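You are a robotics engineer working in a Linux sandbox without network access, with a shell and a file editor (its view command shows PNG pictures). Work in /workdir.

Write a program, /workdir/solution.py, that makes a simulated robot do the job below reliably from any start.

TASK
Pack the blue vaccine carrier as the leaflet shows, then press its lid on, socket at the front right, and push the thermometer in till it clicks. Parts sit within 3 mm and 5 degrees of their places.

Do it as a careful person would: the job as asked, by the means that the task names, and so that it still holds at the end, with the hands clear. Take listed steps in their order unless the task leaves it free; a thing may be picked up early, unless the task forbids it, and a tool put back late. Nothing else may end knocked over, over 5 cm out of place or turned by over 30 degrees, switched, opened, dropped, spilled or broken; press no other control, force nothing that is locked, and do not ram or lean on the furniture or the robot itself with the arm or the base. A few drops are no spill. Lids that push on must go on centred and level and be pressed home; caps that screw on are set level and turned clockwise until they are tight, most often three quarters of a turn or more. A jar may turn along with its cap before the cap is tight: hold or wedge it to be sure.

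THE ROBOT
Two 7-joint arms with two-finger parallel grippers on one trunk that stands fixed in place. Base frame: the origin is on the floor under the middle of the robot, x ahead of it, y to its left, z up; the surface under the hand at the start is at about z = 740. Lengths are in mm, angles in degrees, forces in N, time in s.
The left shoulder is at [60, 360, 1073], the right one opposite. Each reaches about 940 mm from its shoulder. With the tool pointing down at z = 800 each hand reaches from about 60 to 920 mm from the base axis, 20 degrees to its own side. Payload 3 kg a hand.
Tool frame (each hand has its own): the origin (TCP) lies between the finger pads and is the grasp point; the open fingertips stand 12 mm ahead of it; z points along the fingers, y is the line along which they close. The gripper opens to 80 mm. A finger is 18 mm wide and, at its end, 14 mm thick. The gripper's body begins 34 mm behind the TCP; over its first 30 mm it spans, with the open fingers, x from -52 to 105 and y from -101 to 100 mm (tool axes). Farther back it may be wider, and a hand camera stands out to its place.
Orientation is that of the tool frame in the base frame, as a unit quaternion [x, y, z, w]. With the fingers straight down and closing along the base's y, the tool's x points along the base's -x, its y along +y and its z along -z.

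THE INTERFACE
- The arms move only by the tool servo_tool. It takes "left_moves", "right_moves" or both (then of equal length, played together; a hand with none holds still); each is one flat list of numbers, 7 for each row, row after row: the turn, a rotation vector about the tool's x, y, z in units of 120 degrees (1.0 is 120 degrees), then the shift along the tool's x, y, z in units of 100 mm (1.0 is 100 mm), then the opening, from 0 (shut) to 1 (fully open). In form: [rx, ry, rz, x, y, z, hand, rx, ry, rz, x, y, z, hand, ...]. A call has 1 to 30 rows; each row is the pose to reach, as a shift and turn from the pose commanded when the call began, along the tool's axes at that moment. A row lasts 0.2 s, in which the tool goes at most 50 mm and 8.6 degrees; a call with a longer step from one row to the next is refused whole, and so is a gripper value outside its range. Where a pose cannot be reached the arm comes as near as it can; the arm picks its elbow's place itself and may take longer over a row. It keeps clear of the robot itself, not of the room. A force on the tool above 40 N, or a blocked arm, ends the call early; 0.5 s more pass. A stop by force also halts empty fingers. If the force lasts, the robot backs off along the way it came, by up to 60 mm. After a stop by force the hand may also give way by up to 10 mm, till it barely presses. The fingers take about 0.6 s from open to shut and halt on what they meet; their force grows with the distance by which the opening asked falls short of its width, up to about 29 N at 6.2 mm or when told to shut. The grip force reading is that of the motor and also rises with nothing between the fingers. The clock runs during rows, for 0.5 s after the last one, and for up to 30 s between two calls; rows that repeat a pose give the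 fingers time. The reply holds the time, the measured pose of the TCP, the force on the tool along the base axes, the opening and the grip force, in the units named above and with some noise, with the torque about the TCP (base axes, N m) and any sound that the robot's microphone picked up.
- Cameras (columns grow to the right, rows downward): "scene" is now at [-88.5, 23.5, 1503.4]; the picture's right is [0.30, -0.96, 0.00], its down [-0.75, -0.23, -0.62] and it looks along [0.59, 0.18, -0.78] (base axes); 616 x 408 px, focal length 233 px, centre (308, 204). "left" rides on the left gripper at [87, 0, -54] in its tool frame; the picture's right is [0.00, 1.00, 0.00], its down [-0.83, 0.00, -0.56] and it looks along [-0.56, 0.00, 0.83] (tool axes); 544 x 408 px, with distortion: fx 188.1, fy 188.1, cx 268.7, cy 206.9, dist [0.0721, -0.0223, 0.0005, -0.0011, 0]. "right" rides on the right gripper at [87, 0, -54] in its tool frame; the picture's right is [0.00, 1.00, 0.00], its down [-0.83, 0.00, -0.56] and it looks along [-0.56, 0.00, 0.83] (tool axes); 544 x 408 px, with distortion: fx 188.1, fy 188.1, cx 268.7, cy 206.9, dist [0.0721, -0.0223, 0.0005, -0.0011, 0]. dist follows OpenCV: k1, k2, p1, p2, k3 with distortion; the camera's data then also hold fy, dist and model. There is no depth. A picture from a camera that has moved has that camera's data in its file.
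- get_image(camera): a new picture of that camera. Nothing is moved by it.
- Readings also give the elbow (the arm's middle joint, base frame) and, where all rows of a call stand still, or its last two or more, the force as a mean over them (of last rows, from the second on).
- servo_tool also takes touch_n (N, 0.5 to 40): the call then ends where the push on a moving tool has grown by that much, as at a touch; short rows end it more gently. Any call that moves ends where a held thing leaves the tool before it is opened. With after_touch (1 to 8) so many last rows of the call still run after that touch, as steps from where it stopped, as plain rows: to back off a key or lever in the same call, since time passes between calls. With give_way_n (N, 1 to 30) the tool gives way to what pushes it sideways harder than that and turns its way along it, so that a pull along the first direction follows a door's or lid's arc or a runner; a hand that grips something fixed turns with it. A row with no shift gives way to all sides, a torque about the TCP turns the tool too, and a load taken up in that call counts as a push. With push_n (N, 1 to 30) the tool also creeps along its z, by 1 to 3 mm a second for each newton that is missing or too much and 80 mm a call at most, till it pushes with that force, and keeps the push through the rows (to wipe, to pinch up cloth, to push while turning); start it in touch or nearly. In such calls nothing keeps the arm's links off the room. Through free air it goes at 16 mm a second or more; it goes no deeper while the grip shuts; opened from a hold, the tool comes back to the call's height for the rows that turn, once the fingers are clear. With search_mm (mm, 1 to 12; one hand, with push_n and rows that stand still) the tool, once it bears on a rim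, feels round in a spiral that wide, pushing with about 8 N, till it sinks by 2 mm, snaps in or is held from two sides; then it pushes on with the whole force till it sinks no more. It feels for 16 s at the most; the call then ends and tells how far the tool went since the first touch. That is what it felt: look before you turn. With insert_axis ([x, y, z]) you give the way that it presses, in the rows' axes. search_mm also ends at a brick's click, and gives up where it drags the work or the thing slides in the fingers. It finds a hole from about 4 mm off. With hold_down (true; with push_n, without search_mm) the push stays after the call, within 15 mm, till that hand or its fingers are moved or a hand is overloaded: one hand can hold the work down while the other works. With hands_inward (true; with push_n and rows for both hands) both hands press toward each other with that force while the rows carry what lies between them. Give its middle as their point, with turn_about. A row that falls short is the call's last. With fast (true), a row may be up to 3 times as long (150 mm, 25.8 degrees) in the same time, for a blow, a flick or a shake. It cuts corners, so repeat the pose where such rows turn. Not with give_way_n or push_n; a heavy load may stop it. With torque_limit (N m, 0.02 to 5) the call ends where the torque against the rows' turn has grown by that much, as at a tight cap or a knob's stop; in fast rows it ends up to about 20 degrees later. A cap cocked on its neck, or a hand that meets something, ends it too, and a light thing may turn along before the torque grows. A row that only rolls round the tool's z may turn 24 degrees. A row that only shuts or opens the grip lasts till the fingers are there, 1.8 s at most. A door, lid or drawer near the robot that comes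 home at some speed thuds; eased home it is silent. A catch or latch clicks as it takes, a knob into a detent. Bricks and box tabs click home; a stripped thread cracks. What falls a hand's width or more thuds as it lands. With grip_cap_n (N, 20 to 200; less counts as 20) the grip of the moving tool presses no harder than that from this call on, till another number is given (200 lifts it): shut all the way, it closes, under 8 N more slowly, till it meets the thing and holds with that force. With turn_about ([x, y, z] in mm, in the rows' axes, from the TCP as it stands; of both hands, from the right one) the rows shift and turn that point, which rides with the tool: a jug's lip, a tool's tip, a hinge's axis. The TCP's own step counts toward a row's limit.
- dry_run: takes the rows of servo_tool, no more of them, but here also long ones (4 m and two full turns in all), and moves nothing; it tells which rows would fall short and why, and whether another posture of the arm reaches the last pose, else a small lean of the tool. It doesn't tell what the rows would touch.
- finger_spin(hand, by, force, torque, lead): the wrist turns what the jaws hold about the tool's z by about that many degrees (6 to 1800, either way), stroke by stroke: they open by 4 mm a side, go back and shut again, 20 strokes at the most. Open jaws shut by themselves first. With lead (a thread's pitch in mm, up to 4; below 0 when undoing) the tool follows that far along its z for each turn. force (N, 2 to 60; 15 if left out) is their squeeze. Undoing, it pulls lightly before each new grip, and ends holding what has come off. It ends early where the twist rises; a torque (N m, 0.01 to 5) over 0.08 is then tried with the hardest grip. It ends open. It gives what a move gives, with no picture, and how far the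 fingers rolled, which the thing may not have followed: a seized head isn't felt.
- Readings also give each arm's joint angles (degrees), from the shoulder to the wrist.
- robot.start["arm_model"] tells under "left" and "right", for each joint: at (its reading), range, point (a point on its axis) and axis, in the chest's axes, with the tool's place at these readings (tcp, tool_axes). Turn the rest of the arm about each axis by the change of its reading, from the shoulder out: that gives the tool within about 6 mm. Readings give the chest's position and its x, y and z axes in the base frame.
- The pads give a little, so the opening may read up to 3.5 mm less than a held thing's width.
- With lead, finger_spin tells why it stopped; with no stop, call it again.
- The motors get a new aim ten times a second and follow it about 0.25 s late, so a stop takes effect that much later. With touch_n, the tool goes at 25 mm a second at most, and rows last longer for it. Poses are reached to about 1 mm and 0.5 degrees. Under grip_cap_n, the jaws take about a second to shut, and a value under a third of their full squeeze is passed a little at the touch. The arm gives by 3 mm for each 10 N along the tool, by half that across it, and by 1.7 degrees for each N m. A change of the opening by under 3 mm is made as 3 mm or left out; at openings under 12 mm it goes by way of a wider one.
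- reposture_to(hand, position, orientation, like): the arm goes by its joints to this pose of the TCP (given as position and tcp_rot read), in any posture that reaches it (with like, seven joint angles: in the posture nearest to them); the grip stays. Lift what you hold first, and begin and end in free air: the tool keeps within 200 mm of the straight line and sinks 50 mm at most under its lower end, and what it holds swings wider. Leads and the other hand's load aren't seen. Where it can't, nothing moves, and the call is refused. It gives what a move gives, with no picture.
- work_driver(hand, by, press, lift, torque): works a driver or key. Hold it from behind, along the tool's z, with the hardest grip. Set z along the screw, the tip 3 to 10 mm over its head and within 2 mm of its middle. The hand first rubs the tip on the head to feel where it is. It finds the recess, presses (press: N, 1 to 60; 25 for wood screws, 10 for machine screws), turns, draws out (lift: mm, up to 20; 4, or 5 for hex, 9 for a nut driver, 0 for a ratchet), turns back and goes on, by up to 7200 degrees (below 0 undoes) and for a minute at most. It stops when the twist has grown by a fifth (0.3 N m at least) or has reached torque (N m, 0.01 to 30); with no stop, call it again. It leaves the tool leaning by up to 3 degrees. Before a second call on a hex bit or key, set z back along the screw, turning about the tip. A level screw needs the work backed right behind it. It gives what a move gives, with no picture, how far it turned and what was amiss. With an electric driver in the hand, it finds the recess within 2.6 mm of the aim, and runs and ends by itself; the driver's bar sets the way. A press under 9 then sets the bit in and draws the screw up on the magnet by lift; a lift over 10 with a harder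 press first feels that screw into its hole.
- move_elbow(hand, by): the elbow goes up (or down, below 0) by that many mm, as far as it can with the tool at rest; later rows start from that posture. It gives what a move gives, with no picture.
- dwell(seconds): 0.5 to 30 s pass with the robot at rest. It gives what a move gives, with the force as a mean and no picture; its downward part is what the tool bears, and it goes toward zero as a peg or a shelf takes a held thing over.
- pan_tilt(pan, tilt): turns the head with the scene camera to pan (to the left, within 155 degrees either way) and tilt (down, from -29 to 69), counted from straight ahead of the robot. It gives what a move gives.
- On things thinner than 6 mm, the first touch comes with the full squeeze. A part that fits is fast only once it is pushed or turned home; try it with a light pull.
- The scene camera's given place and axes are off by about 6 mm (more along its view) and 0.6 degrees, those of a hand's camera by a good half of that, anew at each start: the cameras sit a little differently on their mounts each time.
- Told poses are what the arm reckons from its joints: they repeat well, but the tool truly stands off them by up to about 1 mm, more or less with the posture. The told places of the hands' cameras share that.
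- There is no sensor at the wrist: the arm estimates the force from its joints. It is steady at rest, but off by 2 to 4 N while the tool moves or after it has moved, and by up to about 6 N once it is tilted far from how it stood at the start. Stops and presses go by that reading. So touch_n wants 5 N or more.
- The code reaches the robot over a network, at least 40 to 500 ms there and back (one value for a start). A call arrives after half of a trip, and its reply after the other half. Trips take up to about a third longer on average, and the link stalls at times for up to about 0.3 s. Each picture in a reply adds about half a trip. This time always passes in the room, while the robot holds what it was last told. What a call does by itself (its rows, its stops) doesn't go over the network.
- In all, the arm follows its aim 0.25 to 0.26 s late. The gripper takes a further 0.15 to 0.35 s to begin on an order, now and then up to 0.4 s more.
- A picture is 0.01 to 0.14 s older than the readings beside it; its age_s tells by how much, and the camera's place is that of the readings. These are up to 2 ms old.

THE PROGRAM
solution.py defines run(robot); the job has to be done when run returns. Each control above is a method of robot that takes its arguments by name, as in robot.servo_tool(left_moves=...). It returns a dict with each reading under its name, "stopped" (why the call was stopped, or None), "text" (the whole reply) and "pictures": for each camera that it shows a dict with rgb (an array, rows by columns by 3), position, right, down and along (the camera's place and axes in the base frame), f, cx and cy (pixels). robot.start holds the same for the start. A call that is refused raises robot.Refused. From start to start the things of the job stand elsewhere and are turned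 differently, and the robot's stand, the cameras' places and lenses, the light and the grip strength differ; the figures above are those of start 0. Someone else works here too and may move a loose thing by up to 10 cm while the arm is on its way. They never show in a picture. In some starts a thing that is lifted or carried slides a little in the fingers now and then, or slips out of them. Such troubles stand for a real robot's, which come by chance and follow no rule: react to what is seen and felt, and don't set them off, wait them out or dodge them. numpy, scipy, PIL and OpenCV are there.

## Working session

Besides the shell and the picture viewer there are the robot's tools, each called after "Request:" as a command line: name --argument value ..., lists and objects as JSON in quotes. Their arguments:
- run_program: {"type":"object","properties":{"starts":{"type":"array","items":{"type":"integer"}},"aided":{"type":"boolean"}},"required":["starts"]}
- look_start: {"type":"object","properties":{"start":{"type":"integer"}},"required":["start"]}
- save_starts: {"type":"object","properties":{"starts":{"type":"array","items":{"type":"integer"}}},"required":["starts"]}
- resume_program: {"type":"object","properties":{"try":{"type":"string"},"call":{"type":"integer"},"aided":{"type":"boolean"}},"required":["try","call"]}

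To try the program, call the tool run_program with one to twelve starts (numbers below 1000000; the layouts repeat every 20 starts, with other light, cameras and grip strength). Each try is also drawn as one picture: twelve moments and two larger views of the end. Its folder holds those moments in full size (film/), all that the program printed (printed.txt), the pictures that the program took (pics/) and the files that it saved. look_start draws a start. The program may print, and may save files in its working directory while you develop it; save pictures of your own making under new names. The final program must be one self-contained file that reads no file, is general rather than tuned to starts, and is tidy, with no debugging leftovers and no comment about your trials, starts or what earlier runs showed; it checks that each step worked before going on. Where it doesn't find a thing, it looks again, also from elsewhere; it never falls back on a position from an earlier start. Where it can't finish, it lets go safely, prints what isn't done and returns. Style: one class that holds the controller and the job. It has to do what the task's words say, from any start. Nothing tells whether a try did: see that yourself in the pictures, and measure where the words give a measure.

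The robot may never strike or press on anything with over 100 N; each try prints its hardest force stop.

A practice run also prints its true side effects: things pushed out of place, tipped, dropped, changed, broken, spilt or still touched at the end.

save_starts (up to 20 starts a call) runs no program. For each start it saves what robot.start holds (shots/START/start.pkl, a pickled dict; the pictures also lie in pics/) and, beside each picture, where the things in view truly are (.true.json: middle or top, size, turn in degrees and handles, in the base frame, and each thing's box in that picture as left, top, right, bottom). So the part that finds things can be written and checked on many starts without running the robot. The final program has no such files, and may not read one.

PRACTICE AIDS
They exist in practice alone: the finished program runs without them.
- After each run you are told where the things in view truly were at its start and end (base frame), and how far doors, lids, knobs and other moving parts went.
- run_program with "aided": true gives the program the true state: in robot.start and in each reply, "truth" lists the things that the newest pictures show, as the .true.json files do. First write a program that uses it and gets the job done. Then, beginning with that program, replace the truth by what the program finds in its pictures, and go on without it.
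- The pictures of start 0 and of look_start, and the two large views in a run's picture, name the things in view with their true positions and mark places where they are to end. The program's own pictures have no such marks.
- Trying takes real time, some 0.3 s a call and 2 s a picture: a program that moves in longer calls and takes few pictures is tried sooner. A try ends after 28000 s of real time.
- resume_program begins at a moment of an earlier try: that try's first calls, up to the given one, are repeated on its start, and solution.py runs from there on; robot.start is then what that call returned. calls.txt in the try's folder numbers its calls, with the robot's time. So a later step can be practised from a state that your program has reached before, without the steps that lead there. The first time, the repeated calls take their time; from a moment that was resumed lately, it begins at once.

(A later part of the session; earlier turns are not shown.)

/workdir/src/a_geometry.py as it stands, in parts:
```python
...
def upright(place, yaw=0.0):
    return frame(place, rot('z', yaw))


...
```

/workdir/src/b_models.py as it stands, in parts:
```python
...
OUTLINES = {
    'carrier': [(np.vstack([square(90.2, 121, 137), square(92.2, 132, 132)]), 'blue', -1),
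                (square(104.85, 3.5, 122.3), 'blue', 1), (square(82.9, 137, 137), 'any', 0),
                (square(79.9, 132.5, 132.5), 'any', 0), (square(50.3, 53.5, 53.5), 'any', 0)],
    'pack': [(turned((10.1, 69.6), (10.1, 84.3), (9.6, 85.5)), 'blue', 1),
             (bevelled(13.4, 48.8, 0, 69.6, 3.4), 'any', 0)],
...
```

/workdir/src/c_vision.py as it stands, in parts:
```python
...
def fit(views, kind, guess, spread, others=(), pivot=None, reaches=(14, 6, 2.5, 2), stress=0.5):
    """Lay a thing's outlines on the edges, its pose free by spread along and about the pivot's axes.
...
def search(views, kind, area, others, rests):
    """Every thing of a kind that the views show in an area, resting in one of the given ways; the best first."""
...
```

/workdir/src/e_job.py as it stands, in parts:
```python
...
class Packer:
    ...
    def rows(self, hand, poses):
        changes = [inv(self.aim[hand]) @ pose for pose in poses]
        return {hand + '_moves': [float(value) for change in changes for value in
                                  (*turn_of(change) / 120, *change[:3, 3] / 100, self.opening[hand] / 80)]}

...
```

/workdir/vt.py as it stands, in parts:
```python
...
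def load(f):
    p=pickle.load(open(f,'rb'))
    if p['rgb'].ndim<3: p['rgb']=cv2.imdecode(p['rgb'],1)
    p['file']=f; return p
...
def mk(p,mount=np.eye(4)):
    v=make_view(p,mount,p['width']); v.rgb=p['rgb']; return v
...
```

Request:
run_program --starts '[6,8,13,14,15,16,17,18,19,0]' --aided true

```text
start 6: the program ran to its end; ended at 533 s after 308 calls; force stops 0; side effects: none; picture: runs/011_start6/film.png
truly, at the start (base frame, mm): insulated carrier middle [499.0, 83.0, 808.0], turned -89.0 degrees; ice pack middle [342.0, 479.0, 787.0], turned -95.0 degrees; ice pack middle [330.0, 340.0, 787.0], turned -95.0 degrees; ice pack middle [420.0, 284.0, 787.0], turned -5.0 degrees; ice pack middle [547.0, 273.0, 787.0], turned -5.0 degrees; vial rack middle [378.0, -113.0, 785.0], turned -94.0 degrees; vaccine vial middle [414.0, -226.0, 771.0], turned -94.0 degrees; vaccine vial middle [496.0, -308.0, 771.0], turned -175.0 degrees; vaccine vial middle [373.0, -187.0, 771.0], turned -111.0 degrees; vaccine vial middle [386.0, -271.0, 771.0], turned -137.0 degrees; foam pad middle [532.0, -160.0, 760.0], turned -94.0 degrees; carrier lid middle [505.0, 426.0, 776.0], turned -95.0 degrees; dial thermometer middle [569.0, -286.0, 758.0], turned 117.0 degrees; vaccine carrier leaflet middle [865.0, 215.0, 873.0], turned -94.0 degrees; vial tray middle [466.0, -205.0, 750.0], turned -94.0 degrees
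truly, at the end (base frame, mm): insulated carrier middle [498.0, 82.0, 808.0], turned -89.0 degrees; carrier lid middle [498.0, 82.0, 898.0], turned -89.0 degrees; dial thermometer middle [440.0, 21.0, 917.0], turned 103.0 degrees; ice pack tray middle [457.0, 394.0, 746.0], turned -95.0 degrees
The carrier is packed and shut, and the thermometer is in its socket.
clock 533.3 pictures 70 cpu 16

start 8: the program ran to its end; ended at 523 s after 305 calls; force stops 0; side effects: none; picture: runs/011_start8/film.png
truly, at the start (base frame, mm): insulated carrier middle [461.0, 48.0, 808.0], turned -85.0 degrees; ice pack middle [337.0, 425.0, 787.0], turned -89.0 degrees; ice pack middle [339.0, 285.0, 787.0], turned -89.0 degrees; ice pack middle [433.0, 238.0, 787.0], turned 1.0 degrees; ice pack middle [561.0, 240.0, 787.0], turned 1.0 degrees; vial rack middle [367.0, -150.0, 785.0], turned -94.0 degrees; vaccine vial middle [480.0, -353.0, 771.0], turned 59.0 degrees; vaccine vial middle [380.0, -328.0, 771.0], turned 24.0 degrees; vaccine vial middle [426.0, -310.0, 771.0], turned 166.0 degrees; vaccine vial middle [388.0, -234.0, 771.0], turned 63.0 degrees; foam pad middle [521.0, -197.0, 760.0], turned -94.0 degrees; carrier lid middle [505.0, 388.0, 776.0], turned -89.0 degrees; dial thermometer middle [532.0, -354.0, 760.0], turned -94.0 degrees; vial tray middle [455.0, -242.0, 750.0], turned -94.0 degrees
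truly, at the end (base frame, mm): insulated carrier middle [461.0, 48.0, 808.0], turned -85.0 degrees; carrier lid middle [461.0, 48.0, 897.0], turned -85.0 degrees; dial thermometer middle [406.0, -16.0, 915.0], turned -91.0 degrees; ice pack tray middle [460.0, 352.0, 746.0], turned -89.0 degrees
The carrier is packed and shut, and the thermometer is in its socket.
clock 522.9 pictures 74 cpu 16

start 13: the program ran to its end; ended at 540 s after 303 calls; force stops 0; side effects: none; picture: runs/011_start13/film.png
truly, at the start (base frame, mm): insulated carrier middle [466.0, 134.0, 808.0], turned -93.0 degrees; ice pack middle [351.0, 516.0, 787.0], turned -92.0 degrees; ice pack middle [346.0, 376.0, 787.0], turned -92.0 degrees; ice pack middle [438.0, 325.0, 787.0], turned -2.0 degrees; ice pack middle [566.0, 321.0, 787.0], turned -2.0 degrees; vial rack middle [369.0, -101.0, 785.0], turned -94.0 degrees; vaccine vial middle [325.0, -267.0, 771.0], turned 126.0 degrees; vaccine vial middle [372.0, -220.0, 771.0], turned -78.0 degrees; vaccine vial middle [313.0, -212.0, 771.0], turned -55.0 degrees; vaccine vial middle [472.0, -285.0, 771.0], turned -46.0 degrees; foam pad middle [523.0, -147.0, 760.0], turned -94.0 degrees; carrier lid middle [516.0, 471.0, 776.0], turned -92.0 degrees; dial thermometer middle [534.0, -304.0, 760.0], turned -94.0 degrees; vial tray middle [457.0, -193.0, 750.0], turned -94.0 degrees; vaccine carrier leaflet middle [880.0, 35.0, 873.0], turned -96.0 degrees
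truly, at the end (base frame, mm): insulated carrier middle [466.0, 134.0, 808.0], turned -93.0 degrees; carrier lid middle [466.0, 134.0, 897.0], turned -93.0 degrees; dial thermometer middle [402.0, 77.0, 915.0], turned -102.0 degrees; ice pack tray middle [470.0, 437.0, 746.0], turned -92.0 degrees
The carrier is packed and shut, and the thermometer is in its socket.
clock 540.3 pictures 71 cpu 16

start 14: the program ran to its end; ended at 550 s after 309 calls; force stops 0; side effects: none; picture: runs/011_start14/film.png
truly, at the start (base frame, mm): insulated carrier middle [518.0, 128.0, 808.0], turned -108.0 degrees; ice pack middle [329.0, 515.0, 787.0], turned -91.0 degrees; ice pack middle [326.0, 375.0, 787.0], turned -91.0 degrees; ice pack middle [420.0, 325.0, 787.0], turned -1.0 degrees; ice pack middle [547.0, 323.0, 787.0], turned -1.0 degrees; vial rack middle [415.0, -142.0, 785.0], turned 11.0 degrees; vaccine vial middle [457.0, -238.0, 771.0], turned -84.0 degrees; vaccine vial middle [494.0, -275.0, 771.0], turned 42.0 degrees; vaccine vial middle [371.0, -235.0, 771.0], turned -75.0 degrees; vaccine vial middle [370.0, -304.0, 771.0], turned 52.0 degrees; foam pad middle [561.0, -151.0, 760.0], turned -84.0 degrees; carrier lid middle [495.0, 473.0, 776.0], turned -91.0 degrees; dial thermometer middle [600.0, -303.0, 760.0], turned -84.0 degrees; vaccine carrier leaflet middle [858.0, 137.0, 873.0], turned -76.0 degrees; vial tray middle [504.0, -208.0, 750.0], turned -84.0 degrees; ice pack tray middle [449.0, 438.0, 746.0], turned -91.0 degrees
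truly, at the end (base frame, mm): insulated carrier middle [518.0, 128.0, 808.0], turned -108.0 degrees; carrier lid middle [518.0, 128.0, 897.0], turned -109.0 degrees; dial thermometer middle [442.0, 90.0, 915.0], turned -86.0 degrees; ice pack tray middle [449.0, 438.0, 746.0], turned -91.0 degrees
The carrier is packed and shut, and the thermometer is in its socket.
clock 549.6 pictures 71 cpu 16

start 15: the program ran to its end; ended at 991 s after 444 calls; force stops 0; side effects: none; picture: runs/011_start15/film.png
truly, at the start (base frame, mm): insulated carrier middle [486.0, 217.0, 808.0], turned -86.0 degrees; ice pack middle [298.0, 615.0, 787.0], turned 122.0 degrees; ice pack middle [303.0, 454.0, 787.0], turned -84.0 degrees; ice pack middle [401.0, 416.0, 787.0], turned 6.0 degrees; ice pack middle [529.0, 429.0, 787.0], turned 6.0 degrees; vial rack middle [331.0, -9.0, 785.0], turned -84.0 degrees; vaccine vial middle [400.0, -159.0, 771.0], turned -154.0 degrees; vaccine vial middle [441.0, -202.0, 771.0], turned -156.0 degrees; vaccine vial middle [301.0, -146.0, 771.0], turned -107.0 degrees; vaccine vial middle [302.0, -219.0, 771.0], turned -3.0 degrees; foam pad middle [490.0, -28.0, 760.0], turned -84.0 degrees; carrier lid middle [459.0, 572.0, 776.0], turned -84.0 degrees; dial thermometer middle [556.0, -187.0, 758.0], turned 62.0 degrees; vial tray middle [433.0, -84.0, 750.0], turned -84.0 degrees; vaccine carrier leaflet middle [832.0, 230.0, 873.0], turned -76.0 degrees
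truly, at the end (base frame, mm): insulated carrier middle [486.0, 217.0, 808.0], turned -86.0 degrees; ice pack middle [551.0, 222.0, 803.0], turned 95.0 degrees; ice pack middle [246.0, 437.0, 761.0], turned -96.0 degrees; ice pack middle [482.0, 282.0, 803.0], turned 5.0 degrees; ice pack middle [492.0, 151.0, 803.0], turned 4.0 degrees; vial rack middle [331.0, -9.0, 785.0], turned -84.0 degrees; vaccine vial middle [400.0, -159.0, 771.0], turned -154.0 degrees; vaccine vial middle [441.0, -202.0, 771.0], turned -156.0 degrees; vaccine vial middle [301.0, -146.0, 771.0], turned -107.0 degrees; vaccine vial middle [302.0, -219.0, 771.0], turned -3.0 degrees; foam pad middle [490.0, -28.0, 760.0], turned -84.0 degrees; carrier lid middle [459.0, 572.0, 776.0], turned -84.0 degrees; dial thermometer middle [556.0, -187.0, 758.0], turned 62.0 degrees; ice pack tray middle [418.0, 531.0, 746.0], turned -84.0 degrees
Stopped, as the ice pack is not to be found or does not go in. Not in place: 1 x ice pack, 1 x vial rack, 4 x vial, 1 x foam pad, 1 x lid, 1 x thermometer.
clock 991.3 pictures 151 cpu 119

start 16: the program ran to its end; ended at 825 s after 376 calls; force stops 0; side effects: none; picture: runs/011_start16/film.png
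truly, at the start (base frame, mm): insulated carrier middle [599.0, 215.0, 808.0], turned -89.0 degrees; ice pack middle [419.0, 569.0, 787.0], turned -90.0 degrees; ice pack middle [420.0, 429.0, 787.0], turned -90.0 degrees; ice pack middle [514.0, 382.0, 787.0], turned 0.0 degrees; ice pack middle [642.0, 382.0, 787.0], turned 0.0 degrees; vial rack middle [477.0, -20.0, 785.0], turned -84.0 degrees; vaccine vial middle [525.0, -175.0, 771.0], turned 177.0 degrees; vaccine vial middle [573.0, -219.0, 771.0], turned 12.0 degrees; vaccine vial middle [496.0, -95.0, 771.0], turned -138.0 degrees; vaccine vial middle [617.0, -209.0, 771.0], turned 70.0 degrees; foam pad middle [636.0, -37.0, 760.0], turned -84.0 degrees; carrier lid middle [587.0, 531.0, 776.0], turned -90.0 degrees; dial thermometer middle [676.0, -188.0, 760.0], turned -84.0 degrees; vial tray middle [580.0, -94.0, 750.0], turned -84.0 degrees
truly, at the end (base frame, mm): insulated carrier middle [600.0, 215.0, 808.0], turned -89.0 degrees; carrier lid middle [600.0, 215.0, 897.0], turned -89.0 degrees; dial thermometer middle [540.0, 154.0, 915.0], turned -81.0 degrees; ice pack tray middle [542.0, 495.0, 746.0], turned -90.0 degrees
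The carrier is packed and shut, and the thermometer is in its socket.
clock 825.1 pictures 83 cpu 18

start 17: the program ran to its end; ended at 604 s after 319 calls; force stops 0; side effects: none; picture: runs/011_start17/film.png
truly, at the start (base frame, mm): insulated carrier middle [509.0, 249.0, 808.0], turned -85.0 degrees; ice pack middle [404.0, 668.0, 787.0], turned 71.0 degrees; ice pack middle [384.0, 509.0, 787.0], turned -99.0 degrees; ice pack middle [470.0, 447.0, 787.0], turned -9.0 degrees; ice pack middle [596.0, 428.0, 787.0], turned -9.0 degrees; vial rack middle [410.0, 13.0, 785.0], turned -95.0 degrees; vaccine vial middle [528.0, -108.0, 771.0], turned 162.0 degrees; vaccine vial middle [531.0, -170.0, 771.0], turned -21.0 degrees; vaccine vial middle [398.0, -84.0, 771.0], turned -46.0 degrees; vaccine vial middle [441.0, -88.0, 771.0], turned -177.0 degrees; foam pad middle [572.0, 3.0, 760.0], turned -86.0 degrees; carrier lid middle [564.0, 584.0, 776.0], turned -99.0 degrees; dial thermometer middle [606.0, -150.0, 760.0], turned -86.0 degrees; vial tray middle [514.0, -51.0, 750.0], turned -86.0 degrees; ice pack tray middle [514.0, 555.0, 746.0], turned -99.0 degrees
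truly, at the end (base frame, mm): insulated carrier middle [509.0, 249.0, 808.0], turned -85.0 degrees; carrier lid middle [509.0, 249.0, 897.0], turned -85.0 degrees; dial thermometer middle [454.0, 184.0, 915.0], turned -81.0 degrees; ice pack tray middle [514.0, 555.0, 746.0], turned -99.0 degrees
The carrier is packed and shut, and the thermometer is in its socket.
clock 603.4 pictures 74 cpu 18

start 18: the program ran to its end; ended at 1010 s after 508 calls; force stops 0; side effects: none; picture: runs/011_start18/film.png
truly, at the start (base frame, mm): insulated carrier middle [448.0, 271.0, 808.0], turned -83.0 degrees; ice pack middle [320.0, 633.0, 787.0], turned -87.0 degrees; ice pack middle [328.0, 494.0, 787.0], turned -87.0 degrees; ice pack middle [411.0, 445.0, 787.0], turned -6.0 degrees; ice pack middle [552.0, 458.0, 787.0], turned 3.0 degrees; vial rack middle [364.0, 50.0, 785.0], turned -87.0 degrees; vaccine vial middle [423.0, -76.0, 771.0], turned -164.0 degrees; vaccine vial middle [325.0, -100.0, 771.0], turned -105.0 degrees; vaccine vial middle [365.0, -62.0, 771.0], turned -80.0 degrees; vaccine vial middle [478.0, -113.0, 771.0], turned 102.0 degrees; foam pad middle [523.0, 23.0, 760.0], turned -87.0 degrees; carrier lid middle [489.0, 604.0, 776.0], turned -87.0 degrees; dial thermometer middle [528.0, -117.0, 758.0], turned 179.0 degrees; ice pack tray middle [446.0, 565.0, 746.0], turned -87.0 degrees; vial tray middle [464.0, -30.0, 750.0], turned -87.0 degrees
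truly, at the end (base frame, mm): insulated carrier middle [448.0, 271.0, 808.0], turned -84.0 degrees; carrier lid middle [448.0, 271.0, 897.0], turned -84.0 degrees; dial thermometer middle [528.0, -117.0, 758.0], turned 179.0 degrees; ice pack tray middle [446.0, 565.0, 746.0], turned -87.0 degrees
Stopped, as the thermometer is not to be found or does not go in. Not in place: 1 x thermometer.
clock 1010.1 pictures 118 cpu 39

start 19: the program ran to its end; ended at 623 s after 327 calls; force stops 0; side effects: none; picture: runs/011_start19/film.png
truly, at the start (base frame, mm): insulated carrier middle [463.0, 168.0, 808.0], turned -98.0 degrees; ice pack middle [279.0, 553.0, 787.0], turned -95.0 degrees; ice pack middle [267.0, 414.0, 787.0], turned -95.0 degrees; ice pack middle [357.0, 358.0, 787.0], turned -5.0 degrees; ice pack middle [485.0, 348.0, 787.0], turned -5.0 degrees; vial rack middle [313.0, -55.0, 785.0], turned -90.0 degrees; vaccine vial middle [438.0, -238.0, 771.0], turned 13.0 degrees; vaccine vial middle [338.0, -179.0, 771.0], turned -83.0 degrees; vaccine vial middle [380.0, -249.0, 771.0], turned -109.0 degrees; vaccine vial middle [330.0, -245.0, 771.0], turned -147.0 degrees; foam pad middle [470.0, -90.0, 760.0], turned -90.0 degrees; carrier lid middle [442.0, 501.0, 776.0], turned -95.0 degrees; dial thermometer middle [493.0, -245.0, 760.0], turned -90.0 degrees; vial tray middle [408.0, -140.0, 750.0], turned -90.0 degrees; vaccine carrier leaflet middle [806.0, 75.0, 873.0], turned -73.0 degrees; ice pack tray middle [394.0, 468.0, 746.0], turned -95.0 degrees
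truly, at the end (base frame, mm): insulated carrier middle [462.0, 167.0, 808.0], turned -97.0 degrees; carrier lid middle [462.0, 167.0, 897.0], turned -97.0 degrees; dial thermometer middle [394.0, 115.0, 915.0], turned -96.0 degrees; ice pack tray middle [394.0, 468.0, 746.0], turned -95.0 degrees
The carrier is packed and shut, and the thermometer is in its socket.
clock 623.2 pictures 76 cpu 17

start 0: the program ran to its end; ended at 581 s after 310 calls; force stops 0; side effects: none; picture: runs/011_start0/film.png
truly, at the start (base frame, mm): insulated carrier middle [468.0, 102.0, 808.0], turned -86.0 degrees; ice pack middle [336.0, 459.0, 787.0], turned -79.0 degrees; ice pack middle [364.0, 322.0, 787.0], turned -79.0 degrees; ice pack middle [465.0, 294.0, 787.0], turned 11.0 degrees; ice pack middle [591.0, 319.0, 787.0], turned 11.0 degrees; vial rack middle [376.0, -109.0, 785.0], turned -87.0 degrees; vaccine vial middle [494.0, -247.0, 771.0], turned 42.0 degrees; vaccine vial middle [501.0, -313.0, 771.0], turned 142.0 degrees; vaccine vial middle [410.0, -270.0, 771.0], turned 69.0 degrees; vaccine vial middle [409.0, -319.0, 771.0], turned 59.0 degrees; foam pad middle [534.0, -135.0, 760.0], turned -87.0 degrees; carrier lid middle [508.0, 454.0, 776.0], turned -79.0 degrees; dial thermometer middle [576.0, -259.0, 759.0], turned -166.0 degrees; vaccine carrier leaflet middle [882.0, 12.0, 873.0], turned -74.0 degrees; ice pack tray middle [471.0, 410.0, 746.0], turned -79.0 degrees; vial tray middle [475.0, -188.0, 750.0], turned -87.0 degrees
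truly, at the end (base frame, mm): insulated carrier middle [468.0, 102.0, 808.0], turned -86.0 degrees; carrier lid middle [468.0, 102.0, 897.0], turned -86.0 degrees; dial thermometer middle [413.0, 38.0, 915.0], turned -164.0 degrees; ice pack tray middle [471.0, 410.0, 746.0], turned -79.0 degrees
The carrier is packed and shut, and the thermometer is in its socket.
clock 580.5 pictures 71 cpu 16
```

```bash
cd /workdir; cat > ev.sh <<'EOF'
#!/bin/bash
# anomalies in a run
for d in runs/$1_*; do echo "== $d"; grep -E "EVENT|REFUSED| met |let go False|not taken|not reach|lowered ([4-9]|[1-9][0-9])" $d/log.txt | grep -v "EVENT snap" | sed -e 's/; the commanded pose is now the measured one//' -e 's/stopped in row/row/' -e 's/(the readings are from after the stop)//' | cut -c1-150 | uniq | head -${2:-12}; done
EOF
chmod +x ev.sh; ./ev.sh 011; grep -E "touched|pressed" runs/011*/log.txt | grep -v "right hand" | sed -e 's/stopped in row.*changed//' | cut -c6-110
```

```text
== runs/011_start0
== runs/011_start13
== runs/011_start14
[163] p25 not reachable left
== runs/011_start15
   [205] EVENT None row 7 (left hand): the held thing left the tool [304.0, 453.7, 878.5]
[205] p27 let go False row 7 (left hand): the held thing left the tool; 
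[283] p40 not taken None
[430] p63 not taken None
[507] p76 not taken None
[656] p99 not taken None
[732] p112 not taken None
[961] p149 not taken None
== runs/011_start16
[591] p63 lowered 9.39 row 11 (right hand): the force on the tool change
[607] p64 lowered 12.07 row 10 (right hand): the force on the tool change
[620] p65 lowered 12.24 row 11 (right hand): the force on the tool change
== runs/011_start17
   [147] EVENT None row 5 (left hand): the held thing left the tool [596.0, 428.6, 857.3]
[147] p23 let go False row 5 (left hand): the held thing left the tool; 
== runs/011_start18
[408] p52 not reachable right
[478] p60 lowered 10.83 row 9 (right hand): the force on the tool changed
[490] p61 lowered 12.74 row 10 (right hand): the force on the tool change
[505] p62 lowered 13.17 row 10 (right hand): the force on the tool change
[562] p68 lowered 11.18 row 9 (right hand): the force on the tool changed
[573] p69 lowered 13.08 row 10 (right hand): the force on the tool change
[584] p70 lowered 13.37 row 10 (right hand): the force on the tool change
[646] p76 lowered 14.05 row 9 (right hand): the force on the tool changed
[657] p77 lowered 15.42 row 9 (right hand): the force on the tool changed
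[669] p78 lowered 16.43 row 8 (right hand): the force on the tool changed
[730] p84 lowered 13.42 row 9 (right hand): the force on the tool changed
[824] p94 not taken None
== runs/011_start19
[409] p54 not taken None
== runs/011_start6
== runs/011_start8
[392] p59 not reachable right
011_start0/log.txt:[506] p63 touched 2.35   None
011_start0/log.txt:[509] p63 pressed 0.75 None snap [-10.1, 5.4, 28.5]
011_start13/log.txt:[469] p64 touched 2.26   None
011_start13/log.txt:[473] p64 pressed 0.86 None snap [-8.8, 2.7, 25.8]
011_start14/log.txt:[479] p64 touched 1.7   None
011_start14/log.txt:[483] p64 pressed 0.5 None snap [-13.1, 5.9, 27.2]
011_start16/log.txt:[741] p76 touched 1.76   None
011_start16/log.txt:[745] p76 pressed 0.56 None snap [-9.8, 3.6, 28.1]
011_start17/log.txt:[532] p67 touched 2.65   None
011_start17/log.txt:[536] p67 pressed 1.15 None snap [-9.6, 3.0, 26.5]
011_start18/log.txt:[790] p90 touched 1.81   None
011_start18/log.txt:[794] p90 pressed 0.41 None snap [-14.4, 0.5, 28.4]
011_start19/log.txt:[547] p69 touched 2.21   None
011_start19/log.txt:[551] p69 pressed 0.91 None snap [-7.1, 4.6, 27.0]
011_start6/log.txt:[464] p63 touched 1.74   None
011_start6/log.txt:[468] p63 pressed 0.54 None snap [-9.6, 7.7, 26.3]
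011_start8/log.txt:[458] p67 touched 2.2   None
011_start8/log.txt:[462] p67 pressed 0.8 None snap [-9.1, 10.6, 28.3]
```

```bash
cd /workdir && grep -v settle runs/011_start6/log.txt | tail -22 | cut -c1-170; echo; grep -v -e settle -e follow runs/011_start18/log.txt | awk '/pressed/{f=1} f' | cut -c1-150 | head -42
```

```text
[446] p61 above lid 0.82 err[ 0.6 -0.  -0.6] yaw 0.1 tilt 0/0
[450] p62 close lid 0.69 err[ 0.5 -0.1  0. ] yaw 0.0 tilt 0/0 [-0.3 -0.3 -0. ]
[451] p62 gripped 15.8
[459] p63 held lid 0.68 err[-0.1  0.4  0.6] yaw -0.1 tilt 0/0 [ 0.4  0.1 -0.3] [-0.   0.2 -0. ]
[464] p63 touched 1.74 stopped in row 9 (left hand): the force on the tool changed  None
   [468] EVENT snap  [499.0, 83.3, 921.0]
[468] p63 pressed 0.54 None snap [-9.6, 7.7, 26.3]
[468] p63 let go True None
[474] p64 follow lid 0.78 [ 0.2 -0.3 -0. ]
[486] p66 search dial [(([ 562., -294.]), 41, 0.59)]
[486] p66 plan dial right 0.49 0 True [ 562.4 -294.1  746.6]
[492] p67 above dial 0.59 err[-0.3 -0.2 -0.7] yaw 0.0 tilt 41/41
[495] p68 close dial 0.65 err[-0.4 -0.1 -0.3] yaw 0.0 tilt 40/41 [0.  0.4 0.4]
[497] p68 gripped 44.5
[506] p69 held dial 0.28 err[-0.3 -0.1 -0.2] yaw 0.0 tilt 1/1 [ 0.1 -0.1 -0.2] [0.3 1.  0. ]
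[506] p69 follow lid 0.5 [-0.9  0.5  0.2]
[515] p69 touched 5.41 stopped in row 9 (right hand): the force on the tool changed None
   [522] EVENT snap, pop stopped in row 15 (right hand): it sank and bears again, or is held from two sides; the commanded pose is now the measured one [439.2, 21.2, 929.
[522] p69 pressed 2.61 stopped in row 15 (right hand): it sank and bears again, or  snap, pop [-0.3, -0.5, -2.7]
[522] p69 let go True stopped in row 15 (right hand): it sank and bears again, or 
[527] p70 follow lid 0.68 [-0.1 -0.9  0. ]
[527] p70 check dial 0.57 err[-0.7 -0.  -2.1] yaw 0.0 tilt 0/1 [-0.2  0.  -0.2] [0.1 0.  0. ]

[794] p90 pressed 0.41 None snap [-14.4, 0.5, 28.4]
[794] p90 let go True None
[814] p93 search dial [(([ 536., -120.]), 41, 0.58)]
[814] p93 plan dial right 1.34 0 True [ 536.3 -120.5  746.1]
[824] p94 above dial 0.34 err[-0.7 -2.3 -2.1] yaw 0.0 tilt 41/41
[824] p94 not taken None
[836] p96 search dial [(([ 536., -120.]), 41, 0.66)]
[844] p96 plan dial right 1.3 0 True [ 536.5 -119.9  746.8]
[851] p97 above dial 0.36 err[-0.2  0.9 -1.2] yaw 0.0 tilt 41/41
[851] p97 not taken None
[862] p99 search dial [(([ 536., -120.]), 41, 0.6)]
[862] p99 plan dial right 1.33 0 True [ 536.2 -120.2  746.2]
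[873] p100 above dial 0.13 err[ 2.1 -0.6 -1.7] yaw 0.0 tilt 41/41
[873] p100 not taken None
[884] p102 search dial [(([ 536., -120.]), 41, 0.57)]
[884] p102 plan dial right 1.3 0 True [ 536.3 -119.7  745.9]
[895] p103 above dial 0.17 err[ 2.6 -0.6 -2.1] yaw 0.0 tilt 41/41
[895] p103 not taken None
[906] p105 search dial [(([ 536., -120.]), 41, 0.62)]
[906] p105 plan dial right 1.31 0 True [ 536.3 -119.7  745.6]
[917] p106 above dial 0.07 err[ 2.2 -1.5 -2.5] yaw 0.0 tilt 41/41
[917] p106 not taken None
[928] p108 search dial [(([ 536., -120.]), 41, 0.55)]
[928] p108 plan dial right 1.29 0 True [ 536.5 -119.6  746.1]
[938] p109 above dial 0.13 err[ 2.4 -0.2 -1.9] yaw 0.0 tilt 41/41
[938] p109 not taken None
[950] p111 search dial [(([ 536., -120.]), 41, 0.61)]
[950] p111 plan dial right 1.32 0 True [ 536.2 -120.1  745.6]
[960] p112 above dial 0.1 err[ 1.8 -0.5 -2.5] yaw 0.0 tilt 41/41
[960] p112 not taken None
[972] p114 search dial [(([ 536., -120.]), 41, 0.58)]
[972] p114 plan dial right 1.29 0 True [ 536.5 -119.7  745.8]
[982] p115 above dial 0.48 err[ 2.3 -0.  -1.9] yaw 0.0 tilt 41/41
[986] p116 close dial 0.24 err[ 2.8 -0.3 -1.9] yaw 0.0 tilt 41/41 [-0.6 -0.  -0.3]
[986] p116 not taken None
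[998] p118 search dial [(([ 536., -120.]), 41, 0.54)]
```

```bash
cd /workdir && grep -v settle runs/011_start18/log.txt | awk -F'[][]' '$2>450 && $2<760' | grep -v "follow" | cut -c1-140; grep -v settle runs/011_start16/log.txt | awk -F'[][]' '$2>560 && $2<700' | grep -v "follow" | cut -c1-140; python3 show.py 011_start18 60 68 94 106
```

```text
[452] p57 check vial 0.74 err[-0.2  0.1 -0.5] yaw 0.0 tilt 0/0 [ 0.3 -0.5 -0. ] [-0. -0. -0.]
[452] p57 plan foam right 0.13 0 True [521.2  21.9 745.7]
[456] p58 above foam 0.7 err[-1.5  0.3  0.5] yaw 0.1 tilt 0/0
[460] p59 close foam 0.51 err[-1.1  0.5  0. ] yaw 0.0 tilt 0/0 [-0.2  0.1 -0.2]
[462] p59 gripped 14.3
[470] p60 held foam 0.37 err[-1.5 -0.6  1. ] yaw -0.3 tilt 0/0 [0.6 0.  0. ] [ 0.   0.3 -0. ]
[478] p60 lowered 10.83 stopped in row 9 (right hand): the force on the tool changed
[481] p61 held foam 0.25 err[-3.1 -0.7 -0. ] yaw -0.3 tilt 0/9 [ 0.2 -0.  -0.4] [-0. -0.  0.]
[490] p61 lowered 12.74 stopped in row 10 (right hand): the force on the tool change
[493] p62 held foam 0.2 err[-2.9 -0.3  0.2] yaw 0.7 tilt 0/11 [ 0.1  0.  -0.1] [-0.  0.  0.]
[505] p62 lowered 13.17 stopped in row 10 (right hand): the force on the tool change
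[510] p63 held foam 0.23 err[-3.3 -0.2  1. ] yaw 1.0 tilt 1/10 [ 0.   0.  -0.8] [ 0. -0. -0.]
[524] p63 lowered 1.03 None
[524] p63 let go True None
[534] p65 search foam [(([523.,  23.]), 0, 0.62)]
[534] p65 plan foam right 0.15 0 True [522.6  22.9 743.7]
[541] p66 above foam 0.69 err[-1.4  0.3 -0.2] yaw -0.4 tilt 0/0
[545] p67 close foam 0.53 err[-1.4  0.3  0. ] yaw -0.4 tilt 0/0 [-0.7  0.1 -0.4]
[547] p67 gripped 14.0
[555] p68 held foam 0.43 err[-1.9 -0.1  0.5] yaw 0.5 tilt 1/0 [ 0.9  0.  -0.5] [0.  0.5 0. ]
[562] p68 lowered 11.18 stopped in row 9 (right hand): the force on the tool changed
[566] p69 held foam 0.22 err[-3.6 -0.6  0.3] yaw -0.5 tilt 0/10 [ 0.2  0.  -0.3] [0. 0. 0.]
[573] p69 lowered 13.08 stopped in row 10 (right hand): the force on the tool change
[576] p70 held foam 0.28 err[-3.2 -0.5  0.4] yaw 0.5 tilt 0/11 [ 0.1  0.  -0.1] [-0.  0. -0.]
[584] p70 lowered 13.37 stopped in row 10 (right hand): the force on the tool change
[589] p71 held foam 0.18 err[-3.4 -0.1  1. ] yaw 0.7 tilt 0/11 [0. 0. 0.] [ 0. -0. -0.]
[603] p71 lowered 0.65 None
[603] p71 let go True None
[613] p73 search foam [(([524.,  23.]), 0, 0.6)]
[613] p73 plan foam right 0.16 0 True [524.2  23.3 743.8]
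[620] p74 above foam 0.7 err[-0.9  0.2 -0.3] yaw 0.2 tilt 0/0
[624] p75 close foam 0.58 err[-0.7  0.4  0. ] yaw 0.2 tilt 0/0 [ 0.   0.3 -0.5]
[626] p75 gripped 14.5
[634] p76 held foam 0.39 err[-1.3  0.2  0.2] yaw -0.3 tilt 0/0 [ 0.6 -0.  -0. ] [-0.   0.3  0. ]
[646] p76 lowered 14.05 stopped in row 9 (right hand): the force on the tool changed
[649] p77 held foam 0.28 err[-1.1 -0.3  0.4] yaw -0.4 tilt 1/6 [-0.8 -0.  -0.1] [ 0.  -0.2  0. ]
[657] p77 lowered 15.42 stopped in row 9 (right hand): the force on the tool changed
[661] p78 held foam 0.23 err[-3.2 -0.6  0.8] yaw 0.5 tilt 0/9 [ 0.2 -0.  -0.5] [0. 0. 0.]
[669] p78 lowered 16.43 stopped in row 8 (right hand): the force on the tool changed
[675] p79 held foam 0.22 err[-2.4  0.1  1. ] yaw 0.5 tilt 0/9 [ 0.   0.  -0.3] [-0. -0. -0.]
[688] p79 lowered 0.4 None
[688] p79 let go True None
[698] p81 search foam [(([526.,  23.]), 0, 0.59)]
[698] p81 plan foam right 0.18 0 True [525.6  22.8 743.7]
[705] p82 above foam 0.64 err[-0.4  0.1 -0.6] yaw -0.1 tilt 0/0
[709] p83 close foam 0.67 err[-0.2  0.2  0. ] yaw -0.1 tilt 0/0 [-0.1  0.4 -0.4]
[711] p83 gripped 13.8
[720] p84 held foam 0.38 err[-0.7 -0.1 -0.1] yaw 0.4 tilt 0/0 [-0.  -0.   0.2] [-0.   0.2  0. ]
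[730] p84 lowered 13.42 stopped in row 9 (right hand): the force on the tool changed
[734] p85 held foam 0.43 err[ 0.3  0.6 -0.1] yaw -0.0 tilt 0/2 [-0.3  0.  -0.2] [-0.   0.1 -0. ]
[744] p85 lowered 0.48 None
[744] p85 let go True None
[749] p86 check foam 0.74 err[-0.9 -0.5 -0.1] yaw 0.6 tilt 0/0 [-0.5 -1.2 -0.2] [0.1 0.2 0.1]
[561] p61 above foam 0.64 err[ 0.5 -0.9 -0. ] yaw 0.3 tilt 0/0
[565] p62 close foam 0.38 err[ 0.2 -0.8  0. ] yaw 0.3 tilt 0/0 [0.6 0.4 0.3]
[568] p62 gripped 15.6
[577] p63 held foam 0.21 err[-0.5 -0.   0.6] yaw -1.8 tilt 0/0 [-0.4 -0.  -0.3] [-0.  -0.1  0. ]
[591] p63 lowered 9.39 stopped in row 11 (right hand): the force on the tool change
[595] p64 held foam 0.17 err[-1.3 -0.1 -0.4] yaw -0.3 tilt 0/9 [0. 0. 0.] [-0.  0. -0.]
[607] p64 lowered 12.07 stopped in row 10 (right hand): the force on the tool change
[611] p65 held foam 0.19 err[-1.6 -1.  -0.7] yaw 0.9 tilt 1/11 [0. 0. 0.] [-0.  0. -0.]
[620] p65 lowered 12.24 stopped in row 11 (right hand): the force on the tool change
[626] p66 held foam 0.21 err[-2.  -1.1 -1.6] yaw 1.2 tilt 1/11 [0.3 0.  0.1] [ 0.  0. -0.]
[640] p66 lowered 2.82 None
[640] p66 let go True None
[652] p68 search foam [(([639., -38.]), 0, 0.62)]
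[652] p68 plan foam right 1.44 0 True [638.8 -38.1 743.8]
[659] p69 above foam 0.61 err[ 0.6 -0.4 -0.2] yaw -0.1 tilt 0/0
[664] p70 close foam 0.37 err[ 0.7 -0.4  0. ] yaw -0.1 tilt 0/0 [-0.1 -0.4 -0.2]
[666] p70 gripped 15.0
[675] p71 held foam 0.26 err[  3.2 -15.2  -0.1] yaw 0.7 tilt 1/0 [ 0.8 -0.  -0.2] [0.  0.9 0. ]
[690] p71 lowered 1.13 None
[690] p71 let go True None
[696] p72 check foam 0.76 err[-0.2 -1.4  0. ] yaw -0.1 tilt 0/0 [-0.7  0.8  0.1] [-0.1  0.2  0. ]
```

View /workdir/pics/m.png

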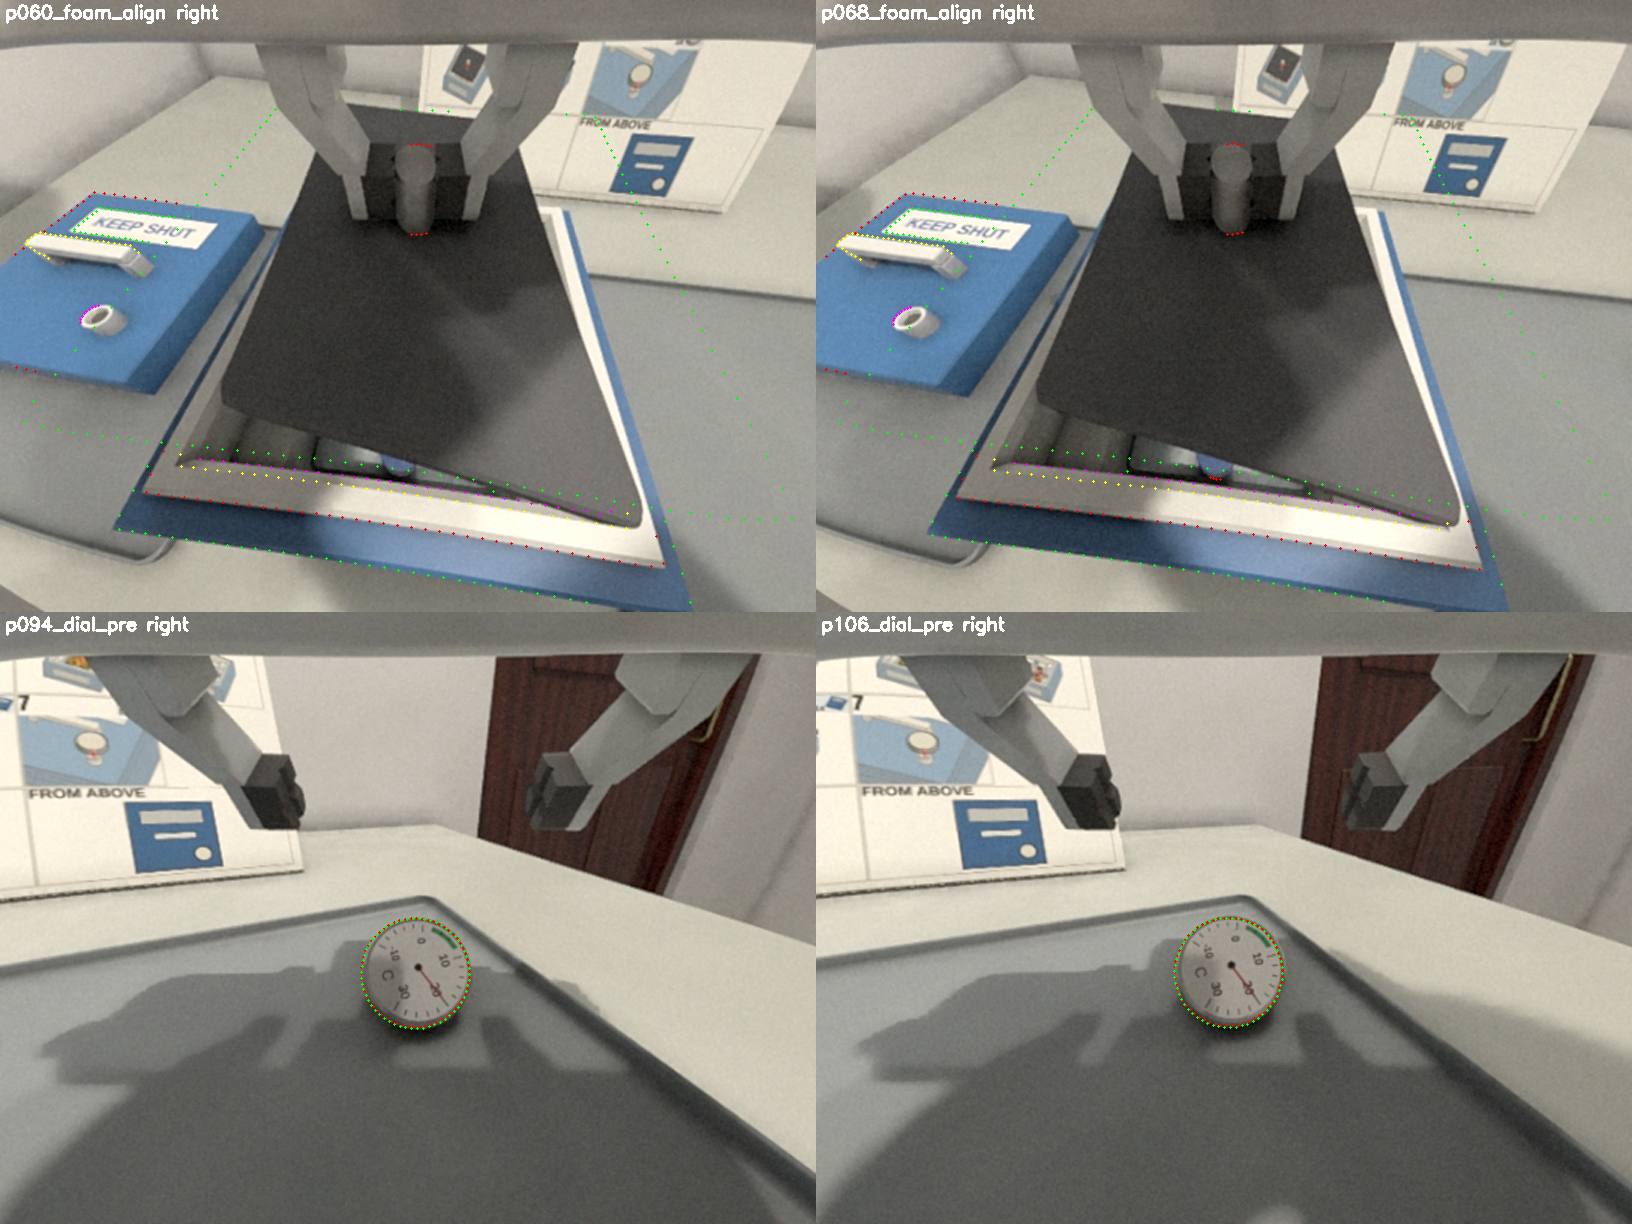

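```bash
cd /workdir
cat > t39.py <<'EOF'
from vt import *
def pairs(kind):
    for f in sorted(glob.glob(f'runs/0[01][0189]_start*/p*_{kind}_at.pkl')):
        n=int(os.path.basename(f)[1:4]); g=glob.glob(os.path.dirname(f)+f'/p{n-1:03d}_{kind}_pre.pkl')
        if g and '009' not in f:
            a,b=load(g[0]),load(f); yield a,mk(a,a['mount']),b,mk(b,b['mount'])
if __name__=='__main__':
  full=list(OUTLINES['foam']); E=[]
  for a,va,b,vb in pairs('foam'):
    t=[t for t in b['truth'] if t['name']=='foam pad'][0]; T=upright((*t['centre'][:2],744),t['yaw']); oth=[x for x in b['things'] if x[0]!='foam']; R=b['tcp'][:3,:3]; row=[]
    for outl,vs in ((full,[va,vb]),(full[:1],[va,vb]),(full[:1],[vb]),(full[:1],[va]),(full[1:],[va,vb]),(full[1:],[vb])):
        OUTLINES['foam']=outl; P,q=fit(vs,'foam',T,(2,2,0,0,0,2),oth,reaches=(4,3,2,2)); row+=list(((P-T)[:3,3]@R)[:2])
    OUTLINES['foam']=full; E.append(row); print(a['file'][5:17],np.array(row).round(1))
  E=np.array(E); print(E.mean(0).round(2),E.std(0).round(2))
EOF
python3 t39.py
```

```text
008_start3/p [-0.7 -0.2  0.  -0.1 -1.4 -0.2  0.2 -0.1 -0.7 -0.1 -0.6 -1.4]
008_start3/p [-0.4 -0.3  0.3 -0.2 -1.1 -0.2  0.5 -0.5 -0.4 -0.5 -0.3 -1.4]
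008_start3/p [ 0.3 -0.1  0.  -0.  -0.4 -0.   0.3 -0.2 -1.  -0.4  0.5 -1. ]
008_start3/p [-0.6  0.3 -0.5  0.4 -1.   0.5  0.1  0.2 -0.6  0.  -0.5 -0.5]
008_start3/p [-0.8  0.1 -0.3  0.1 -1.5  0.1 -0.1  0.1 -0.9  0.1 -0.8 -1.1]
008_start3/p [-0.1 -0.1  0.   0.  -0.5  0.1  0.5 -0.2 -0.1 -0.4  0.  -0.9]
008_start3/p [-0.2 -0.3  0.1 -0.2 -0.9 -0.2  0.3 -0.3 -0.2 -0.4 -0.1 -1.3]
010_start10/ [1.5 1.  1.8 1.1 1.7 1.2 1.7 1.  1.4 1.  1.2 1.2]
010_start10/ [0.7 0.6 1.  0.7 0.7 0.6 1.2 0.7 0.6 0.5 0.6 0.5]
010_start11/ [-0.2 -0.2 -0.  -0.2 -0.1 -0.1  0.2 -0.6 -1.  -0.3 -1.1 -0.2]
010_start12/ [-0.4 -0.6 -0.5 -0.6 -1.  -0.6  0.  -0.5 -0.4 -0.7 -0.6 -0.6]
010_start7/p [ 0.5  0.2  0.2 -0.1  0.2  0.1  0.2 -0.2  0.9  0.3  0.7  0.5]
010_start8/p [ 0.   0.3  0.3  0.2  0.2  0.3  0.6 -0.2 -0.   0.4 -0.1  0.5]
010_start9/p [-1.  -0.7 -0.5 -0.7 -0.9 -0.6 -0.3 -0.8 -1.  -0.7 -1.  -1. ]
011_start0/p [-0.3 -0.1 -0.2 -0.1 -0.5 -0.1  0.2 -0.1 -0.3 -0.  -1.3 -0. ]
011_start13/ [ 0.9  0.9  1.1  0.7  1.2  0.5  1.1  0.9 -0.7  0.8 -0.6  0.8]
011_start14/ [ 0.3 -0.2  0.7 -0.3  0.6 -0.2  0.7 -0.4 -1.3 -0.3 -0.1 -0.1]
011_start16/ [ 0.4 -0.9 -0.2 -0.8 -0.5 -0.6 -0.3 -0.9  0.8 -0.7  0.4 -0.9]
011_start16/ [-0.6 -0.5 -0.1 -0.3  0.6 -0.2 -0.3 -0.4  1.3 -0.4 -0.6  0. ]
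011_start17/ [ 0.2 -0.6  0.1 -0.5  0.1 -0.4  0.1 -0.8 -0.5 -0.6 -0.9  0.1]
011_start18/ [ 1.   0.6  1.   0.5  0.7  0.6  1.3  0.5 -0.1  0.5 -0.2  0.7]
011_start18/ [ 1.3  0.5  1.3  0.5  1.2  0.5  1.4  0.4  0.2  0.3 -1.1  0.3]
011_start18/ [ 0.6  0.4  0.7  0.4  0.5  0.5  1.1  0.3 -0.8  0.3 -0.2  0.5]
011_start18/ [ 0.2  0.2  0.6  0.2  0.4  0.2  1.   0.1 -1.2  0.1 -0.2  0.3]
011_start19/ [-0.1 -0.5  0.  -0.5 -0.1 -0.6  0.2 -0.5 -0.2 -0.4  1.3 -0.2]
011_start6/p [ 0.6  0.4  0.9  0.2  0.8  0.3  0.9  0.2 -0.5  0.3  0.4  0.5]
011_start8/p [-0.   0.4  0.2  0.4 -0.1  0.4  0.6  0.3 -0.1  0.5 -0.2  0.6]
[ 0.12  0.03  0.3   0.03 -0.04  0.07  0.5  -0.07 -0.25 -0.03 -0.2  -0.16] [0.62 0.49 0.57 0.46 0.84 0.43 0.54 0.49 0.7  0.47 0.67 0.73]
```

```bash
cd /workdir && wc -l solution.py && awk '$2>=460 && $2<=495' runs/011_start18/calls.txt && awk '$1>=460 && $1<=482' runs/011_start18/arm.txt | cut -c1-170
```

```text
1156 solution.py
241 460.0 s servo_tool
242 460.2 s get_image
243 462.1 s servo_tool
244 467.0 s servo_tool
245 470.4 s servo_tool
246 470.6 s get_image
247 471.9 s servo_tool
248 474.9 s servo_tool
249 477.5 s servo_tool
250 480.1 s servo_tool
251 481.2 s servo_tool
252 481.4 s get_image
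253 482.8 s servo_tool
254 485.7 s servo_tool
255 486.9 s servo_tool
256 489.6 s servo_tool
257 492.0 s servo_tool
258 493.1 s servo_tool
259 493.3 s get_image
260 494.7 s servo_tool
460.0 right tcp [522.  23. 772.] elbow [ 215. -149. 1269.] j [ 60.  39. -19. 114.  24.  31.  14.] go take move
462.1 right tcp [522.  23. 772.] elbow [ 215. -149. 1269.] j [ 60.  39. -19. 114.  24.  31.  14.] jaws take move
467.0 right tcp [522.  24. 952.] elbow [ 166. -221. 1349.] j [ 65.  19. -26. 114.  11.  49.  23.] go carry deliver
470.4 right tcp [447. 271. 951.] elbow [ 170. -109. 1251.] j [ 72.  43. -19.  75.  15.  64.  38.] go carry deliver
471.9 right tcp [448. 271. 951.] elbow [ 171. -109. 1250.] j [ 72.  43. -19.  74.  15.  65.  38.] go lower deliver
474.9 right tcp [448. 270. 910.] elbow [ 174. -102. 1237.] j [ 71.  46. -18.  76.  15.  60.  38.] go lower deliver
477.5 right tcp [447. 271. 887.] elbow [ 176.  -97. 1228.] j [ 71.  48. -18.  77.  15.  58.  38.] go lower deliver
480.1 right tcp [448. 271. 953.] elbow [ 173. -110. 1251.] j [ 71.  43. -18.  74.  14.  65.  39.] go carry deliver
481.2 right tcp [449. 271. 952.] elbow [ 173. -110. 1250.] j [ 71.  43. -18.  74.  14.  65.  39.] go carry deliver
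```

```bash
cd /workdir && for d in runs/011_*; do python3 - $d <<'EOF'
import sys,re,numpy as np
d=sys.argv[1]; cy=None; rows=[]
for l in open(d+'/arm.txt'):
    m=re.match(r'([\d.]+) (\w+) tcp \[(.*?)\] elbow \[(.*?)\] j \[(.*?)\] (.*)',l)
    if m: rows.append((float(m[1]),m[2],*[np.array(m[i].split(),float) for i in (3,4,5)],m[6]))
cy=float(re.search(r'carrier\? [\d.]+ \[\s*[\d.]+\s+([\d.]+)',open(d+'/log.txt').read())[1])
L=[r for r in rows if r[1]=='left']; w=max(L,key=lambda r:r[3][1]); lo=min(rows,key=lambda r:r[3][2])
print(d[5:],'wall~',round(cy+610),'max elbow y',w[3],'t',w[0],'j',w[4][:3],w[5][:30],'| lowest',lo[1],lo[3],'| repost',sum('REPOST' in r[5] for r in rows))
EOF
done
```

```text
011_start0 wall~ 707 max elbow y [ 228.  412. 1348.] t 485.6 j [-21.  18.   8.] go take move | lowest right [ 282. -173. 1223.] | repost 1
011_start13 wall~ 740 max elbow y [ 125.  396. 1391.] t 65.4 j [-24.  -2.  -5.] go take move | lowest right [ 106.  -61. 1196.] | repost 6
011_start14 wall~ 736 max elbow y [ 226.  402. 1351.] t 56.7 j [-20.  17.  12.] go travel look | lowest right [ 280. -174. 1227.] | repost 1
011_start15 wall~ 826 max elbow y [ -28.  516. 1346.] t 787.5 j [ 36. -37. -65.] go travel park | lowest right [ -92. -603. 1230.] | repost 11
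011_start16 wall~ 822 max elbow y [ 237.  517. 1299.] t 718.5 j [-52.  33.  32.] go take move | lowest left [ 316.  165. 1127.] | repost 1
011_start17 wall~ 860 max elbow y [ 249.  474. 1314.] t 516.9 j [-35.  28.  10.] go take move | lowest right [ 313. -166. 1144.] | repost 1
011_start18 wall~ 881 max elbow y [ 142.  426. 1382.] t 83.0 j [-20.   4. -25.] go take move | lowest right [ 302. -156. 1153.] | repost 4
011_start19 wall~ 988 max elbow y [ -44.  507. 1345.] t 217.4 j [ 34. -41. -51.] go park make_way_for | lowest right [  34.  -60. 1200.] | repost 4
011_start6 wall~ 690 max elbow y [ 229.  393. 1350.] t 449.6 j [-13.  17.   4.] go take move | lowest right [ 289. -194. 1236.] | repost 1
011_start8 wall~ 903 max elbow y [ -13.  385. 1390.] t 204.0 j [ 16. -28.  -2.] go park make_way_for | lowest right [ 274. -214. 1272.] | repost 2
```

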